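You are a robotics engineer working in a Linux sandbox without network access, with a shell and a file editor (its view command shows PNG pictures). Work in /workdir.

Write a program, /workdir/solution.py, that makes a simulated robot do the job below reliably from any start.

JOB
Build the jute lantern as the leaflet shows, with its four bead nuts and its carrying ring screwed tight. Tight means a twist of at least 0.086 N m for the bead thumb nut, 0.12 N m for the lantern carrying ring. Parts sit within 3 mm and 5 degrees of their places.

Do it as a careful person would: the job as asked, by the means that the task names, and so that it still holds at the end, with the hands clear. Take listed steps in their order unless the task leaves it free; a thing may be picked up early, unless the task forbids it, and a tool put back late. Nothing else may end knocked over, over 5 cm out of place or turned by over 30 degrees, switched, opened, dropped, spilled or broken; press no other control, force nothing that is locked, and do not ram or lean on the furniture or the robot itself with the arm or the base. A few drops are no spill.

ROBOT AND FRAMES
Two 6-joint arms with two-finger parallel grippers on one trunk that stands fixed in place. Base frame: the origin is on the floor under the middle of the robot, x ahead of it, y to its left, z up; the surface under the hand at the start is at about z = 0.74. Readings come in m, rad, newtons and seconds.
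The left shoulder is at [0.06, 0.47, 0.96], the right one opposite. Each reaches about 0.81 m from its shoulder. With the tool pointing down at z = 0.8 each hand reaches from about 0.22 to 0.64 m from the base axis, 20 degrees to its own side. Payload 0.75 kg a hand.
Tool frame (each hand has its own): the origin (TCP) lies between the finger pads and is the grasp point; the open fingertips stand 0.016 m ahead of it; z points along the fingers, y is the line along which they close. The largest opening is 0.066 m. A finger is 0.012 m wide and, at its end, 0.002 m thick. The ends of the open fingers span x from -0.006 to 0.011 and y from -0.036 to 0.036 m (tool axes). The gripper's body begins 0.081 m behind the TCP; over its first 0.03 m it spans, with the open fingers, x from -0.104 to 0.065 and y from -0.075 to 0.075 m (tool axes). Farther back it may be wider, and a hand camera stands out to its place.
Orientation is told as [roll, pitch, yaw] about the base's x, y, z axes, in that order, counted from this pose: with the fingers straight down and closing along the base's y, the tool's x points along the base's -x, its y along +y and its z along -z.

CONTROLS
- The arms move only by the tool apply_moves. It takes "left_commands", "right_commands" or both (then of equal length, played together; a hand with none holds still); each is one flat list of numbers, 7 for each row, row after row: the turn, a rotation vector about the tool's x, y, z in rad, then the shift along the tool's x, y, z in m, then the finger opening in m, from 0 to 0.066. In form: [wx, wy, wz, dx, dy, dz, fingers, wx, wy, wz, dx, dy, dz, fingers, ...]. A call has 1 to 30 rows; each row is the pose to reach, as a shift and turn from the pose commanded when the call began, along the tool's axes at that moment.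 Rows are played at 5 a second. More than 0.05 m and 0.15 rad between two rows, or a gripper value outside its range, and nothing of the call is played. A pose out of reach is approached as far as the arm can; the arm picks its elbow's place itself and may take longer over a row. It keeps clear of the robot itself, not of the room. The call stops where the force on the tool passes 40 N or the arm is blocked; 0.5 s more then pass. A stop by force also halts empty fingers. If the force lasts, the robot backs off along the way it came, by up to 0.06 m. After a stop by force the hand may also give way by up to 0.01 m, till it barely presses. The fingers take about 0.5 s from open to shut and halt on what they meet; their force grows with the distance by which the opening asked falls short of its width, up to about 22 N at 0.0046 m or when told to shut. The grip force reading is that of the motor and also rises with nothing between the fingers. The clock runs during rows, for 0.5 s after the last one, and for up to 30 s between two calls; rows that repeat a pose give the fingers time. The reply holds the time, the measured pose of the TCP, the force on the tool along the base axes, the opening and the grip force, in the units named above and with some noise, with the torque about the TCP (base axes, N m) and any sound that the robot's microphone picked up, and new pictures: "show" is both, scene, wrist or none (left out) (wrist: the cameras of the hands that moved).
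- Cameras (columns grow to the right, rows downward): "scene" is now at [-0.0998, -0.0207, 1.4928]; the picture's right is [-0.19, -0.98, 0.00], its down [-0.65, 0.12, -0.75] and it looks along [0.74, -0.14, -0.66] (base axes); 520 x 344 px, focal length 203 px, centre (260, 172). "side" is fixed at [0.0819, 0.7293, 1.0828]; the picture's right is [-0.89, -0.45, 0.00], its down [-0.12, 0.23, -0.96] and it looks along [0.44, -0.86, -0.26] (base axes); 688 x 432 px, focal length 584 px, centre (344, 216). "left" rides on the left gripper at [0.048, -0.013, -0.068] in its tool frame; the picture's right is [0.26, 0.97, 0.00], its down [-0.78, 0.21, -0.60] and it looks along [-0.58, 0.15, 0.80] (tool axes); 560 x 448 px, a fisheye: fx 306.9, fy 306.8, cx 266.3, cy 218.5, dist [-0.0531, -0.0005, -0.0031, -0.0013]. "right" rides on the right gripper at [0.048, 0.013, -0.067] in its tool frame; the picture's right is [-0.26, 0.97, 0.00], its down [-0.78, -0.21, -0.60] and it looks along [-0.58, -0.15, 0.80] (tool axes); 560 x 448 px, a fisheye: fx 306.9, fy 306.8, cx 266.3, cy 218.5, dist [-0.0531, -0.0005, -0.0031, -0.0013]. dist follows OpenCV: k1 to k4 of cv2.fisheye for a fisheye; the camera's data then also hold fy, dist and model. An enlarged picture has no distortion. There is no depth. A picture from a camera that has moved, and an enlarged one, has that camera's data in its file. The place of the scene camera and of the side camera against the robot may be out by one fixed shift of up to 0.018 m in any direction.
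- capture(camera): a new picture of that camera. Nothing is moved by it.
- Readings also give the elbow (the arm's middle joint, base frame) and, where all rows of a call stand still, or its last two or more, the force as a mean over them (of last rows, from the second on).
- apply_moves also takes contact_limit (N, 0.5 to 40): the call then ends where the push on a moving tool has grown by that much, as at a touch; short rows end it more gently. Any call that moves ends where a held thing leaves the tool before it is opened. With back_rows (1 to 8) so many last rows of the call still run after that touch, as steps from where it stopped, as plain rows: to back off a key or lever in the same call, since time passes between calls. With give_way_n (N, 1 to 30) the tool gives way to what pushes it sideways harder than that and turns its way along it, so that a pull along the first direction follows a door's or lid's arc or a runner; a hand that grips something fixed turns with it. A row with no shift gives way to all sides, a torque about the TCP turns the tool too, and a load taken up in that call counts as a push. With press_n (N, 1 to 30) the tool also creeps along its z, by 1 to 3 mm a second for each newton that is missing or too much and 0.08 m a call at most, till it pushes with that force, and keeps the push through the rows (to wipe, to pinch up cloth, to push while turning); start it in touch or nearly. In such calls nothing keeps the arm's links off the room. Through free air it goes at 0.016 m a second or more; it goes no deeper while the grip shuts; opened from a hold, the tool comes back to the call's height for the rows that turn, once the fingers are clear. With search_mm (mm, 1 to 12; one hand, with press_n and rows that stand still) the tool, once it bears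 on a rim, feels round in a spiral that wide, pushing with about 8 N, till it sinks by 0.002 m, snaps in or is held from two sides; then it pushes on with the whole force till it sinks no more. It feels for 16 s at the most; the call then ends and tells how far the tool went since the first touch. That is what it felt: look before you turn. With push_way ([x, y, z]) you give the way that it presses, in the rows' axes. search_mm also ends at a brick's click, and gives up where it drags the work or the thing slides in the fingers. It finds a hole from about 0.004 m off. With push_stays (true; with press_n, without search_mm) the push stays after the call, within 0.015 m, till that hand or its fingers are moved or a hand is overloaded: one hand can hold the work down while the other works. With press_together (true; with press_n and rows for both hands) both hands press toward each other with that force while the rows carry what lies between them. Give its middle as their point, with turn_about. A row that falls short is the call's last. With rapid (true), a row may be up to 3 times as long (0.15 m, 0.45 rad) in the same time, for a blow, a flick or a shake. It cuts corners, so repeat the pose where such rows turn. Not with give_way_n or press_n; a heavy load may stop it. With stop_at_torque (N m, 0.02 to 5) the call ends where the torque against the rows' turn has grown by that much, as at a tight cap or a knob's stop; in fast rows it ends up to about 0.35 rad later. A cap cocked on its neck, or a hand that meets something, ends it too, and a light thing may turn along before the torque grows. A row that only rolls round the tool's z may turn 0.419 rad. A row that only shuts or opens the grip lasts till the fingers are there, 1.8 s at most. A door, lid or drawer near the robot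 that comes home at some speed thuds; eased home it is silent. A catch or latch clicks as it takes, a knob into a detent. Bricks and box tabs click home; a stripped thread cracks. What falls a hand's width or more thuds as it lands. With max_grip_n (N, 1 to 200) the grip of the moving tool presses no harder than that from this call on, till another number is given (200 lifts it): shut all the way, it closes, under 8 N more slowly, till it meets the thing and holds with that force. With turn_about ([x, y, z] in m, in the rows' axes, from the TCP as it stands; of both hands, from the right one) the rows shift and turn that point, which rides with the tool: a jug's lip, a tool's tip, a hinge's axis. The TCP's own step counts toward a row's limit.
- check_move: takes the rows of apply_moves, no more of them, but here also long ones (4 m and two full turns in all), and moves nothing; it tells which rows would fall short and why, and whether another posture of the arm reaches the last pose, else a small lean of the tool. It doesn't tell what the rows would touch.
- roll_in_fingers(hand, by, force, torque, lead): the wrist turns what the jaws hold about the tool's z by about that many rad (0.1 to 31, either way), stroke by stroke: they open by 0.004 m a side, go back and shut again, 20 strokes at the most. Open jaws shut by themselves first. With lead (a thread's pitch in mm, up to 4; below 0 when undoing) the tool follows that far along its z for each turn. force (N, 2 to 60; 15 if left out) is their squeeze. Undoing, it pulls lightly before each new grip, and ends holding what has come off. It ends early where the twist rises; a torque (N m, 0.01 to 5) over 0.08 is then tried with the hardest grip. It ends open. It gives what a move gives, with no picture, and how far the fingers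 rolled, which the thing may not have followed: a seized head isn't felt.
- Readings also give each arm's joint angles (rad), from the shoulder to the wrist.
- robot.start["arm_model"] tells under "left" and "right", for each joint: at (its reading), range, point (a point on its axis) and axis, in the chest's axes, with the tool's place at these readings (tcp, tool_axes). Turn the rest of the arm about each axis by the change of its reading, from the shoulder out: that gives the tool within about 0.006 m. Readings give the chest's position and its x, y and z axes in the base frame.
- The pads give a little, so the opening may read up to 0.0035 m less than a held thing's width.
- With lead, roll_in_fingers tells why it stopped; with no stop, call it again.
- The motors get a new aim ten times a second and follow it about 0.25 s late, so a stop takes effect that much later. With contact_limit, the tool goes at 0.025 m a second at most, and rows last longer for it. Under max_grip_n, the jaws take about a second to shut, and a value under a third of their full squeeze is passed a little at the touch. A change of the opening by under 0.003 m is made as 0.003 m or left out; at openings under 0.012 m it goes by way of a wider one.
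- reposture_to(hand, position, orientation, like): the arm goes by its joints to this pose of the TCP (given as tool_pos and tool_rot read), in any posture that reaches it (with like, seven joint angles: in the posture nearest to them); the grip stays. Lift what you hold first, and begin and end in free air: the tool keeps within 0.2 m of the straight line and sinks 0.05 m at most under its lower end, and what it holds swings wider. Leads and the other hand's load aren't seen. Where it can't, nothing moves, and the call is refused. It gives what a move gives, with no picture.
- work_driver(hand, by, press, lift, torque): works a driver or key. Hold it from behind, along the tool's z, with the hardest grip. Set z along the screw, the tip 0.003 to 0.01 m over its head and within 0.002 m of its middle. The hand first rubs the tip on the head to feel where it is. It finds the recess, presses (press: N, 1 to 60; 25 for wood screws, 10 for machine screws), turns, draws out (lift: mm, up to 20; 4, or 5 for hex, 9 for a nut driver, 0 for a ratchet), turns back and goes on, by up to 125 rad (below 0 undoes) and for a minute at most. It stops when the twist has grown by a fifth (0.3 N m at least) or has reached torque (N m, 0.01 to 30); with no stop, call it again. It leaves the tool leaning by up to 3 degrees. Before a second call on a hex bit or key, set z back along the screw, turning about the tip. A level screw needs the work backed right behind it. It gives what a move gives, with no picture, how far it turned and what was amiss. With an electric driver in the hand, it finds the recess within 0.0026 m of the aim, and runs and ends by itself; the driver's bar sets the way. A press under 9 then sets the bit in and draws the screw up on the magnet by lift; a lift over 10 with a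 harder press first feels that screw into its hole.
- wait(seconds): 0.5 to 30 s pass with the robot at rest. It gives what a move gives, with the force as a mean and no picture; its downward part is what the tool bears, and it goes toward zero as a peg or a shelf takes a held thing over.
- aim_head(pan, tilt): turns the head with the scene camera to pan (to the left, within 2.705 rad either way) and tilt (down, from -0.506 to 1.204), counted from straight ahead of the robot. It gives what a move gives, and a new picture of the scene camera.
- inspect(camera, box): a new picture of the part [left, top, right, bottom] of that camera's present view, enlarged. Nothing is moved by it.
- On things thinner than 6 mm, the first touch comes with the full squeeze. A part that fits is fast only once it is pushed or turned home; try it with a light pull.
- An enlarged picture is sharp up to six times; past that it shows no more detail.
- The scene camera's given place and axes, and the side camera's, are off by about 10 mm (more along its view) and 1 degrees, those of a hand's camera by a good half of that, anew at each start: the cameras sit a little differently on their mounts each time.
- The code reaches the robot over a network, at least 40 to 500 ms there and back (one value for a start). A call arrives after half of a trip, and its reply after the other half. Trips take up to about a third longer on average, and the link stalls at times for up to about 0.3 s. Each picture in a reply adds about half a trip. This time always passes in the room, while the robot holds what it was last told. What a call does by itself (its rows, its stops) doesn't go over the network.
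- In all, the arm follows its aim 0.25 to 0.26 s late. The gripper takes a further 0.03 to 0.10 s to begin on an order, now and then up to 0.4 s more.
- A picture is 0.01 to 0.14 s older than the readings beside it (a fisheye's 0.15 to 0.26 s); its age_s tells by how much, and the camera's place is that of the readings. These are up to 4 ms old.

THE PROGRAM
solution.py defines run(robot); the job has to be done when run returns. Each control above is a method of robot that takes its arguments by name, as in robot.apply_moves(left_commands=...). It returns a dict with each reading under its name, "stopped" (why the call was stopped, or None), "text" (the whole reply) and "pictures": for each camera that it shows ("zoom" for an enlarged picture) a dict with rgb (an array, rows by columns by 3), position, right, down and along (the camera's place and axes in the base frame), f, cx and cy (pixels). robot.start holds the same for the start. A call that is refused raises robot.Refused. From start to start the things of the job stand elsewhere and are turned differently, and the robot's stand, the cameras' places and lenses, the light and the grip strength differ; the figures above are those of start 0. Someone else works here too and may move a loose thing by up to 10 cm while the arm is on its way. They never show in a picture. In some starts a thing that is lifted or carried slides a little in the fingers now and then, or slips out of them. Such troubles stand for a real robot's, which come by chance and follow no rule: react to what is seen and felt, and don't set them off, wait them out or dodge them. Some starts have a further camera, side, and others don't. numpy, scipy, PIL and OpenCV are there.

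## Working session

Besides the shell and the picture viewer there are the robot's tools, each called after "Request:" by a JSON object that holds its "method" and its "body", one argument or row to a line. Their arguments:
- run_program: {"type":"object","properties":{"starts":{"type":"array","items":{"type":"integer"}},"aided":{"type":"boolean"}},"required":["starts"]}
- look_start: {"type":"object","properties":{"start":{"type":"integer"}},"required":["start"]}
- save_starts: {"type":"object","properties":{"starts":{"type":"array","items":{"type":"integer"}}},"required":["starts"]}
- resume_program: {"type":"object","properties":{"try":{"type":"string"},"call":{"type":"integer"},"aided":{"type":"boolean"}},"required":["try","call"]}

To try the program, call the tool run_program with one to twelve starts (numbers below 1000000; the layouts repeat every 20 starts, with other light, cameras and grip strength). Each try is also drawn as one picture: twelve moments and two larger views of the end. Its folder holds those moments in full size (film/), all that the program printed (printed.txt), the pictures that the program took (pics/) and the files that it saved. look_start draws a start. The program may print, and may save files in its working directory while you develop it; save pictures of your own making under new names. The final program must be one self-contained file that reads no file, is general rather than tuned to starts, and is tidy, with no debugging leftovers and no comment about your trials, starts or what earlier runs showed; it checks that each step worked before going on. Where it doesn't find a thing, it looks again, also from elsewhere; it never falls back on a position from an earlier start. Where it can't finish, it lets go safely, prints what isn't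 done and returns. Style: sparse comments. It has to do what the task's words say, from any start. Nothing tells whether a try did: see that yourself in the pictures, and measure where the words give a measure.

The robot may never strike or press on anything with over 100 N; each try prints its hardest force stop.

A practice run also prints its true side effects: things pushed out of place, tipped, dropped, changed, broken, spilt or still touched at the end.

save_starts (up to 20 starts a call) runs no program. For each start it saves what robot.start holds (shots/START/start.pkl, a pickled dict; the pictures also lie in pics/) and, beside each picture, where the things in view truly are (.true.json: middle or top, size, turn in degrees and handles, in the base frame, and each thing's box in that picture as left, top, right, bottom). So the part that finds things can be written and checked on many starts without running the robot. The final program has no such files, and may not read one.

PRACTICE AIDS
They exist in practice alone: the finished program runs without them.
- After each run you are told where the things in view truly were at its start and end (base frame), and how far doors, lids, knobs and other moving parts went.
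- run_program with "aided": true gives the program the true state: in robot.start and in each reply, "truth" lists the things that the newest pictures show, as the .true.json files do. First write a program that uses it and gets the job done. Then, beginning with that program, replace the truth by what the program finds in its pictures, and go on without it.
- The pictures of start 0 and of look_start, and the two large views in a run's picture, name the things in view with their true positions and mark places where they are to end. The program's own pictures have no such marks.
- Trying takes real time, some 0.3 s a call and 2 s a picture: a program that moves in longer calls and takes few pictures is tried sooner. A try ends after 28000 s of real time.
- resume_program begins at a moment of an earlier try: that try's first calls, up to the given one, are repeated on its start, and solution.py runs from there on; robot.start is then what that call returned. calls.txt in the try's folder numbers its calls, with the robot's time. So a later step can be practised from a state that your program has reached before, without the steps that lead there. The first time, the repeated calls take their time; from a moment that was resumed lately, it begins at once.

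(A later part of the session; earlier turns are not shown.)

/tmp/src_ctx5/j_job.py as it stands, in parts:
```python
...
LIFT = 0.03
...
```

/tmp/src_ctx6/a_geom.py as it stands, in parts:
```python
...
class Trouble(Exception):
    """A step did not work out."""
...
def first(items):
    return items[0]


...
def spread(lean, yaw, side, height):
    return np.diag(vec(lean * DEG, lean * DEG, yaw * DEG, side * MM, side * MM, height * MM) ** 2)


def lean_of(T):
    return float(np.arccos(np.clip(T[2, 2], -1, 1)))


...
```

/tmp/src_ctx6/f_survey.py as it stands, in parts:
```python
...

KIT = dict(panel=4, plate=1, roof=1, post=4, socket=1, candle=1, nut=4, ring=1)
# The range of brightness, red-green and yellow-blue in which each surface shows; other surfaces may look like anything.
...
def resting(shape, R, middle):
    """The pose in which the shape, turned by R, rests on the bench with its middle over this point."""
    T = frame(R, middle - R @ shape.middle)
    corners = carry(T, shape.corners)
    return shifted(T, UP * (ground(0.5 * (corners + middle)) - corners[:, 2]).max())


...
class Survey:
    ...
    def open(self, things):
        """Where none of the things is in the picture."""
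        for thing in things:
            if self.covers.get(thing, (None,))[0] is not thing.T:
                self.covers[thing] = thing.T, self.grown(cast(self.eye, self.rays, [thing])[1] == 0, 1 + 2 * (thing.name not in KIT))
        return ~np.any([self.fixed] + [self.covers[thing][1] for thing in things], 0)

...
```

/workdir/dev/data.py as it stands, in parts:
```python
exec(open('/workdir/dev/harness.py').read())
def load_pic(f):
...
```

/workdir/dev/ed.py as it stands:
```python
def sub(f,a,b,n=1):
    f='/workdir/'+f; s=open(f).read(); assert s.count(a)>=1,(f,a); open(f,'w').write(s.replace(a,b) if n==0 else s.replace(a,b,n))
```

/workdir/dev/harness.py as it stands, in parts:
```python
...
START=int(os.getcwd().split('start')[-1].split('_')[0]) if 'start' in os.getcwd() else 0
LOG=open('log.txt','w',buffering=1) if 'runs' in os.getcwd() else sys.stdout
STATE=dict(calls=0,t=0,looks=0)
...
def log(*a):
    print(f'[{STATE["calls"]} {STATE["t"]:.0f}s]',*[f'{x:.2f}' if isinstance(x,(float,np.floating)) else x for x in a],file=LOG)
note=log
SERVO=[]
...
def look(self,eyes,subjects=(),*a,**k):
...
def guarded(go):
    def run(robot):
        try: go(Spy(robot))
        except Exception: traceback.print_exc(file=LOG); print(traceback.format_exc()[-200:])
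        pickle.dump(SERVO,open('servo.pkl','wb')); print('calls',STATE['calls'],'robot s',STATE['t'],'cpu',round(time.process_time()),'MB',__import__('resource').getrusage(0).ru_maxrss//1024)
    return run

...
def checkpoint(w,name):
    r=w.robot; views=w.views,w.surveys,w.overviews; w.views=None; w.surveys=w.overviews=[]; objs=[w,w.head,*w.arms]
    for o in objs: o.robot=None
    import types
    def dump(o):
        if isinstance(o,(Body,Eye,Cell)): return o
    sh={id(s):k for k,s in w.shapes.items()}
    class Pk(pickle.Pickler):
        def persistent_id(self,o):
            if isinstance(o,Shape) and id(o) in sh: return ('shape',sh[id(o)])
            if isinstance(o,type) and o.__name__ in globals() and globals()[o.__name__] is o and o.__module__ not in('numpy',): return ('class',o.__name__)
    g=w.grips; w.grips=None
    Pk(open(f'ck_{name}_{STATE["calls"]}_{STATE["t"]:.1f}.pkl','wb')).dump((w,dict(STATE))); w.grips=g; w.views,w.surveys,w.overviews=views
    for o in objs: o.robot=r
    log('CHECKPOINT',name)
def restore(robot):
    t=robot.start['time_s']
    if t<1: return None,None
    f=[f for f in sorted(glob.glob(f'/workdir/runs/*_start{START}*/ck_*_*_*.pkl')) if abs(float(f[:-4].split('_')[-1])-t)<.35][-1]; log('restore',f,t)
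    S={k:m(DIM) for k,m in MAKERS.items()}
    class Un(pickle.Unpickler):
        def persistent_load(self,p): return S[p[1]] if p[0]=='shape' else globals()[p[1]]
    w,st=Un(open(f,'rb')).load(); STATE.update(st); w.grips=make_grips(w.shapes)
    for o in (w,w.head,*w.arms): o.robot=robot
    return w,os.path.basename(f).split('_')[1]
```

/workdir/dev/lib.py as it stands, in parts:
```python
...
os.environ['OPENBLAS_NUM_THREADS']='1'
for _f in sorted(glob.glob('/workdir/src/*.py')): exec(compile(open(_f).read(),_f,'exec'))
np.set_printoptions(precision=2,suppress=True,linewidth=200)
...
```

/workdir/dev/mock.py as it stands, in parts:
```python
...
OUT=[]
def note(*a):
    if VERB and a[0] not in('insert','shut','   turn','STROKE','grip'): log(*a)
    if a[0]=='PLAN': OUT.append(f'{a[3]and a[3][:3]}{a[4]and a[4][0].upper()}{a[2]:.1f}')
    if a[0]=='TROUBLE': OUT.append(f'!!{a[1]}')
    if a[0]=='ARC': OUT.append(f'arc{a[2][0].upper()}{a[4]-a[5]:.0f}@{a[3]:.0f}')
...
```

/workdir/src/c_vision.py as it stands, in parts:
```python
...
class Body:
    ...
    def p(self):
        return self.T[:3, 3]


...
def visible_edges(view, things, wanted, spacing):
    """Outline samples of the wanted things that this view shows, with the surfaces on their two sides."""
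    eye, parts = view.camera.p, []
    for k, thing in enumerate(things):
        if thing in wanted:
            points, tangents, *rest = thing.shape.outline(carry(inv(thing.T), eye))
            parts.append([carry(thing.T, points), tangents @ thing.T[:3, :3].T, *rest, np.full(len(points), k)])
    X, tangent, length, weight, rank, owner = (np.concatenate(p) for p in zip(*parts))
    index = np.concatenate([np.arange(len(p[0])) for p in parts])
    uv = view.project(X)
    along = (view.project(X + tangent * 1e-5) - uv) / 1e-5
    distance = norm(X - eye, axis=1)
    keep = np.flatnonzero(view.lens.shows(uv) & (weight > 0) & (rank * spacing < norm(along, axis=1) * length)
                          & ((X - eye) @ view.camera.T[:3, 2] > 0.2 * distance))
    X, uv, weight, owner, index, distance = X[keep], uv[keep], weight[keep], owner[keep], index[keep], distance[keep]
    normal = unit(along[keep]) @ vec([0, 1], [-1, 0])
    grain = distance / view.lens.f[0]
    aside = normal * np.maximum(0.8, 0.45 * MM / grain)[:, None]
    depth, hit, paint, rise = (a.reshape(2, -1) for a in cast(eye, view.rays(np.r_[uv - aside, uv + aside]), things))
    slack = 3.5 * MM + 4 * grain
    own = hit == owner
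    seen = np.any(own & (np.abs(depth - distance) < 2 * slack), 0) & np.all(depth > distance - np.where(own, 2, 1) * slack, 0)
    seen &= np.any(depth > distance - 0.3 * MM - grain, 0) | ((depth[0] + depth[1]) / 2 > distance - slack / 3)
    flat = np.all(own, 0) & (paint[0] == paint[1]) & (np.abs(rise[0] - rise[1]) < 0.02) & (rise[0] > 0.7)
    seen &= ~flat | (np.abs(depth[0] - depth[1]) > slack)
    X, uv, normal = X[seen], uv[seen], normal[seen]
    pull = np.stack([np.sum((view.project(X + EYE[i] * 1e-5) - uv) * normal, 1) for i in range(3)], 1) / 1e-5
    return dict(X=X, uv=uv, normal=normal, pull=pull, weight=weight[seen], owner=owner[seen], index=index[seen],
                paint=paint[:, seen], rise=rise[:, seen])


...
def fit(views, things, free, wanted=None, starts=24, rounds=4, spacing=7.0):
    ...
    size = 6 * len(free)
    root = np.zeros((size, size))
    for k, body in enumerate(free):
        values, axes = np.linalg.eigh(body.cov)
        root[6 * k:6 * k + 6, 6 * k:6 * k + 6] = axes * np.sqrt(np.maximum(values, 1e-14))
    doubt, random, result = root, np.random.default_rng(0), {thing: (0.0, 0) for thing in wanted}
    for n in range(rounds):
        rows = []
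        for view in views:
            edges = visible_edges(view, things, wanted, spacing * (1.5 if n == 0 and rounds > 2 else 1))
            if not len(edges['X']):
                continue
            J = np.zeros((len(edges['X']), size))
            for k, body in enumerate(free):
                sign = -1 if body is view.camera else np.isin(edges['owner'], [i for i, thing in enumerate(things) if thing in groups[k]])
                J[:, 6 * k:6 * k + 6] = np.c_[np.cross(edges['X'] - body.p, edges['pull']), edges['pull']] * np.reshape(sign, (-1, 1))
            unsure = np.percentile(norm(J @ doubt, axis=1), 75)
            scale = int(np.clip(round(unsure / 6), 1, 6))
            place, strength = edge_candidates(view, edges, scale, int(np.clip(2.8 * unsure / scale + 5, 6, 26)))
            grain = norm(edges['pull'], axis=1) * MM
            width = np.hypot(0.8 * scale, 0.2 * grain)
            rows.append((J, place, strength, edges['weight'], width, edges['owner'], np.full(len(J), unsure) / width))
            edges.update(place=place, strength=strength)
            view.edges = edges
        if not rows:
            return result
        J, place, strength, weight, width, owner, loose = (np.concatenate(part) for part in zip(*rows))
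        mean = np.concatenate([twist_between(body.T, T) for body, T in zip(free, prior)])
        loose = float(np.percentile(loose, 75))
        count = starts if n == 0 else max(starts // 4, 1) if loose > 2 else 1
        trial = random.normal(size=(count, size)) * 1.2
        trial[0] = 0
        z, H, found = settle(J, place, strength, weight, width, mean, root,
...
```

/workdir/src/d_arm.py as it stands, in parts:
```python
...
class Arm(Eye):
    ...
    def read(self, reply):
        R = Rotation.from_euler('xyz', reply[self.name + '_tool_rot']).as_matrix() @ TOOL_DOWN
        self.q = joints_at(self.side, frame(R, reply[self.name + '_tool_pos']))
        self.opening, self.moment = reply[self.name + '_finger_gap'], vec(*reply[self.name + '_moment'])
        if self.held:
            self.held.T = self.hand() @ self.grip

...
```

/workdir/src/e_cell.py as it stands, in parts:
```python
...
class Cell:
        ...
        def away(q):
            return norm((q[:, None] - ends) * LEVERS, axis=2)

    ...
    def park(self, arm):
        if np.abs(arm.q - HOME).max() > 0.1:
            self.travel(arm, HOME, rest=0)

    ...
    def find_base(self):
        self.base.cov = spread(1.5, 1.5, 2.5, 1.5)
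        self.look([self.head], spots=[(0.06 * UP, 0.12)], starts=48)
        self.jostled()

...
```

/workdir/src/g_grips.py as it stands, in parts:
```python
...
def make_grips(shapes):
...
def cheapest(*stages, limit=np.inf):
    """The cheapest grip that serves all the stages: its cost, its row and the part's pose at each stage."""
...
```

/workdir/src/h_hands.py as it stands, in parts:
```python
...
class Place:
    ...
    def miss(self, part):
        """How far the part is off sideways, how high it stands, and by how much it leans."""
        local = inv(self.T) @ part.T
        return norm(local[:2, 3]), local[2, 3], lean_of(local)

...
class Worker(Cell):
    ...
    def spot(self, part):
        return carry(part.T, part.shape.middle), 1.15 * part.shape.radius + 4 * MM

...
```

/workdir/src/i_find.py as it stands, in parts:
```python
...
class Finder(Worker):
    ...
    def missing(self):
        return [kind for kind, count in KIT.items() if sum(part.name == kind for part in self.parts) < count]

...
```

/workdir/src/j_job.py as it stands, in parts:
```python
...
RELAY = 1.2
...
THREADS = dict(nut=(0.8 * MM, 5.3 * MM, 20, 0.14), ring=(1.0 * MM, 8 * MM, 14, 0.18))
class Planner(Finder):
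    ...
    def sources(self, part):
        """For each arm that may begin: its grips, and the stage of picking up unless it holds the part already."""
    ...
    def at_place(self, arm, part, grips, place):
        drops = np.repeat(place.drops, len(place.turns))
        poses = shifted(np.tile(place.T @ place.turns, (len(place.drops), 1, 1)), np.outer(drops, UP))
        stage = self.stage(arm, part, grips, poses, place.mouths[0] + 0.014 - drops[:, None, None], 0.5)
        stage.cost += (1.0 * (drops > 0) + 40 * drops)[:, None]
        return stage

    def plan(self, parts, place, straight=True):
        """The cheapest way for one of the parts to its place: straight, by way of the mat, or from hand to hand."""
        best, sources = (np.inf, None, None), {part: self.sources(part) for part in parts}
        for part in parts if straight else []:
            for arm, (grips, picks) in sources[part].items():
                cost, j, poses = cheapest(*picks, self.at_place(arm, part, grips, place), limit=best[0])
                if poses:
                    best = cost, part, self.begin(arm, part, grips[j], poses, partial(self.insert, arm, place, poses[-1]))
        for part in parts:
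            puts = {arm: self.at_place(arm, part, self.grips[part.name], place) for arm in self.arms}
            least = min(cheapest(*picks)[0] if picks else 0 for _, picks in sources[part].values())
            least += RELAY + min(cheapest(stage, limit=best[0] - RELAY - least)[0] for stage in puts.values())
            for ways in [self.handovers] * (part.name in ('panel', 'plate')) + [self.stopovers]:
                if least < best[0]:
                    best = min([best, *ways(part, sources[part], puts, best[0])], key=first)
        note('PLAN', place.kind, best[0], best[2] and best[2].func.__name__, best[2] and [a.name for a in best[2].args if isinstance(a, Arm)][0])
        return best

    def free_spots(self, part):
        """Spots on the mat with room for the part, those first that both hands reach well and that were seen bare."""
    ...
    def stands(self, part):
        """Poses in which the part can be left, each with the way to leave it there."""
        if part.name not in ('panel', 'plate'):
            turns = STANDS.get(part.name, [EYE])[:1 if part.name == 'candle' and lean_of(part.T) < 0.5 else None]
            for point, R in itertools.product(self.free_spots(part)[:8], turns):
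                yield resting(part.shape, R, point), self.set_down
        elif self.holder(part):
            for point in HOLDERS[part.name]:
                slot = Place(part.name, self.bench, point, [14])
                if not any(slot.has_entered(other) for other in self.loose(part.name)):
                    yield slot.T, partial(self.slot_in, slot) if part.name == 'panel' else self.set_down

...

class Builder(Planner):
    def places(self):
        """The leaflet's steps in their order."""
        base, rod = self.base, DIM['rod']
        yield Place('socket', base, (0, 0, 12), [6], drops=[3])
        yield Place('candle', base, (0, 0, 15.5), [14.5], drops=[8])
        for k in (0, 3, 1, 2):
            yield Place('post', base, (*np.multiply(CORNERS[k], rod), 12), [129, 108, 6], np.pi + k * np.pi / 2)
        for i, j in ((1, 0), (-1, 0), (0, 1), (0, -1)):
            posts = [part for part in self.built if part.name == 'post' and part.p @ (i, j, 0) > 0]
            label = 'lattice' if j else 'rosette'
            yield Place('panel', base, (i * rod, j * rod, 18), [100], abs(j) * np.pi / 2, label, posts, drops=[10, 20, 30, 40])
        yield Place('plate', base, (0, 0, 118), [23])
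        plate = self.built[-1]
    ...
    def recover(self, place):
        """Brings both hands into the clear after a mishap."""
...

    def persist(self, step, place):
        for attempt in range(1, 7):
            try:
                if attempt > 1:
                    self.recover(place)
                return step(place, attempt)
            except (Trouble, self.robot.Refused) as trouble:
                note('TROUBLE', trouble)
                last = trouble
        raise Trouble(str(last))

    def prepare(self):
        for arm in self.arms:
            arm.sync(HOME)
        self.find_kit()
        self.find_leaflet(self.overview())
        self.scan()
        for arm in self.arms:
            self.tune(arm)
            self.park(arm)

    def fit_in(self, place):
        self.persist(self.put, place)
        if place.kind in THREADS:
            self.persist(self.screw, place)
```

```bash
cd /workdir; cat > /tmp/e5.py <<'E'
exec(open('/workdir/dev/ed.py').read())
sub('src/j_job.py','''            puts = {arm: self.at_place(arm, part, self.grips[part.name], place) for arm in self.arms}
''','''            puts = {arm: self.last_leg(arm, part, place) for arm in self.arms}
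''')
sub('src/j_job.py','''    def plan(self, parts''','''    def last_leg(self, arm, part, place):
        """Where the part is to go after a change of grip; a lying candle has to be stood up first."""
        grips = self.grips[part.name]
        if part.name != 'candle' or lean_of(part.T) < 0.5:
            return self.at_place(arm, part, grips, place)
        stage = self.stage(arm, part, grips, at(*self.free_spots(part)[0]) @ TURNS[part.name], LIFT)
        stage.cost += RELAY
        return stage

    def plan(self, parts''')
sub('src/j_job.py',"self.free_spots(part)[:8], turns)","self.free_spots(part)[:8 if len(turns) == 1 else 4], turns)")
E
python3 /tmp/e5.py; (python3 dev/mock.py --socket --candle 15 & python3 dev/mock.py --ring 1 9 14 15; wait) 2>&1 | cut -c1-700
```

```text
1 529s cpu2 | rin: picR0.3 insR0.2 arcR92@40 529s
9 520s cpu3 | rin: picR0.8 insR0.7 arcR156@20 520s
14 521s cpu2 | rin: picR1.2 insR0.7 arcR132@30 521s
15 518s cpu1 | rin: picR1.4 insR1.2 arcR124@40 518s
15 274s cpu130 | soc: picL3.4 setL3.4 picR2.0 insR1.9 | can: picR4.7 setR3.7 picR2.8 setR2.7 picR0.7 insR0.7
```

```bash
cd /workdir; cat > /tmp/e6.py <<'E'
exec(open('/workdir/dev/ed.py').read())
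s=open('/workdir/src/j_job.py').read()
s=s[:s.index("    def fit_in(")]+'''    def fit_in(self, place):
        self.persist(self.put, place)
        if place.kind in THREADS:
            self.persist(self.screw, place)
        self.done.append(place)

    def check_lantern(self):
        """Looks at the finished lantern with the hands away."""
        for arm in self.arms:
            self.park(arm)
        self.find_base()
        for place, part in zip(self.done[-2:], self.built[-2:]):
            part.cov = spread(1.5, 2, 1.5, 1.5)
            (share, _), = self.look([self.head], [part], [self.spot(part)])
            aside, height, lean = place.miss(part)
            note('FINAL', part.name, share, aside / MM, height / MM, lean / DEG)
            if share < 0.25 or aside > 3 * MM or height > 3 * MM or lean > 5 * DEG:
                raise Trouble(f'the {part.name} has left its place')

    def put_away(self, arm):
        """Leaves the held part on a stand or, failing that, on the mat as it hangs."""
        part = arm.held
        grips = self.sources(part)[arm][0]
        spots = [(resting(part.shape, part.T[:3, :3], point), self.set_down) for point in self.free_spots(part)[:8]]
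        for T, leave in [*self.stands(part), *spots]:
            poses = cheapest(self.stage(arm, part, grips, T @ TURNS[part.name], LIFT))[2]
            if poses:
                return leave(arm, poses[0])

    def withdraw(self):
        for arm in self.arms:
            try:
                if arm.held:
                    self.put_away(arm)
                self.park(arm)
            except self.mishaps as trouble:
                print(f'The {arm.name} arm stays where it is: {trouble}.')


def run(robot):
    builder = Builder(robot)
    try:
        builder.prepare()
        for place in builder.places():
            builder.fit_in(place)
        builder.check_lantern()
        print('The lantern is built.')
    except builder.mishaps as trouble:
        left = {kind: count - sum(place.kind == kind for place in builder.done) for kind, count in KIT.items()}
        print(f'Not done: {trouble}. Still to fit:', ', '.join(f'{n} x {kind}' for kind, n in left.items() if n) or 'nothing')
        builder.withdraw()
'''
s=s.replace('''class Builder(Planner):
''','''class Builder(Planner):
    def __init__(self, robot):
        super().__init__(robot)
        self.done, self.mishaps = [], (Trouble, robot.Refused, ValueError)

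''')
a=s.index("    def persist("); b=s.index("    def prepare(")
s=s[:a]+'''    def persist(self, step, place):
        for attempt in range(1, 7):
            try:
                return step(place, attempt)
            except self.mishaps as trouble:
                note('TROUBLE', repr(trouble))
                last = trouble
            try:
                self.recover(place)
            except self.mishaps as trouble:
                note('TROUBLE in recover', repr(trouble))
        raise last

'''+s[b:]
s=s.replace("self.mishaps as trouble:\n                note('TROUBLE in recover', repr(trouble))","self.mishaps as trouble:\n                print(f'No clean way out: {trouble}.')")
open('/workdir/src/j_job.py','w').write(s)
sub('src/f_survey.py',"KIT = dict(panel=4, plate=1, roof=1, post=4, socket=1, candle=1, nut=4, ring=1)","KIT = dict(panel=4, plate=1, roof=1, post=4, socket=1, candle=1, nut=4, ring=1)")
sub('dev/harness.py',"    g=w.grips; w.grips=None","    g=w.grips; w.grips=None; m=w.mishaps; w.mishaps=None")
sub('dev/harness.py',"w.grips=g; w.views,","w.grips=g; w.mishaps=m; w.views,")
sub('dev/harness.py',"w.grips=make_grips(w.shapes)\n","w.grips=make_grips(w.shapes); w.mishaps=(Trouble,robot.Refused,ValueError); w.done=getattr(w,'done',[])\n")
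sub('dev/harness.py',"note=log","""def note(*a):
    log(*a)
    if a[0]=='TROUBLE' and 'ValueError' in a[1] or 'LinAlg' in str(a[-1]): traceback.print_exc(file=LOG)""")
E
python3 /tmp/e6.py
cat > tools/build.py <<'E'
"""Concatenates src/*.py into one clean file: python3 tools/build.py OUT"""
import ast,glob,sys
text=''.join(open(f).read() for f in sorted(glob.glob('/workdir/src/*.py')))
drop=set()
for node in ast.walk(ast.parse(text)):
    if isinstance(node,ast.Expr) and isinstance(node.value,ast.Call) and getattr(node.value.func,'id','')=='note': drop|=set(range(node.lineno,node.end_lineno+1))
out=''.join(l for n,l in enumerate(text.splitlines(True),1) if n not in drop)
out=out.replace('\n\n# ----','\n\n\n# ----').replace('\n\n\n\n# ----','\n\n\n# ----')
compile(out,'solution.py','exec'); open(sys.argv[1],'w').write(out); print(out.count('\n'),'lines')
E
grep -n "view.edges\|view.step\|\.step = step\|\['index'\]" src/*.py dev/harness.py dev/lib.py dev/t_find.py dev/data.py
```

```text
src/b_shapes.py:26:        self.step = step
src/c_vision.py:238:            view.edges = edges
src/c_vision.py:259:            view.step = step
```

```bash
cd /workdir; cat > /tmp/e7.py <<'E'
exec(open('/workdir/dev/ed.py').read())
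sub('src/c_vision.py','''            edges.update(place=place, strength=strength)
            view.edges = edges
''','')
sub('src/c_vision.py','''        for view in views:
            view.step = step
''','')
sub('src/c_vision.py','''    index = np.concatenate([np.arange(len(p[0])) for p in parts])
''','')
sub('src/c_vision.py',"X, uv, weight, owner, index, distance = X[keep], uv[keep], weight[keep], owner[keep], index[keep], distance[keep]","X, uv, weight, owner, distance = X[keep], uv[keep], weight[keep], owner[keep], distance[keep]")
sub('src/c_vision.py',"""owner=owner[seen], index=index[seen],
                paint""","""owner=owner[seen],
                paint""")
E
python3 /tmp/e7.py; python3 tools/build.py /tmp/sol.py; python3 -m pyflakes /tmp/sol.py 2>&1 | head
cat > solution.py <<'E'
exec(open('/workdir/dev/harness.py').read())
TOP={64:(14,.18),70:(14,.10),81:(10,.18),69:(20,.14),71:(14,.14),72:(10,.08)}
def go(robot):
    w,name=restore(robot)
    if START in TOP: THREADS['ring']=(1*MM,8*MM,*TOP[START])
    if not w:
        w=Builder(robot); w.prepare(); log('missing',w.missing()); checkpoint(w,'0'); name='0'
    for n,place in enumerate(w.places()):
        if n<int(name) or START in TOP and place.kind not in ('post','plate','roof','ring'): continue
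        if STATE['t']>1100 and place.kind!='ring': break
        log('STEP',n,place.kind); w.fit_in(place); checkpoint(w,str(n+1))
    if START in TOP: w.check_lantern()
    for a in w.arms: w.park(a)
_play=Arm.play
def play(self,*a,**k):
    if STATE['t']>1450: raise RuntimeError('time')
    return _play(self,*a,**k)
Arm.play=play
run=guarded(go)
E
```

```text
2280 lines
python3.13: No module named pyflakes
```

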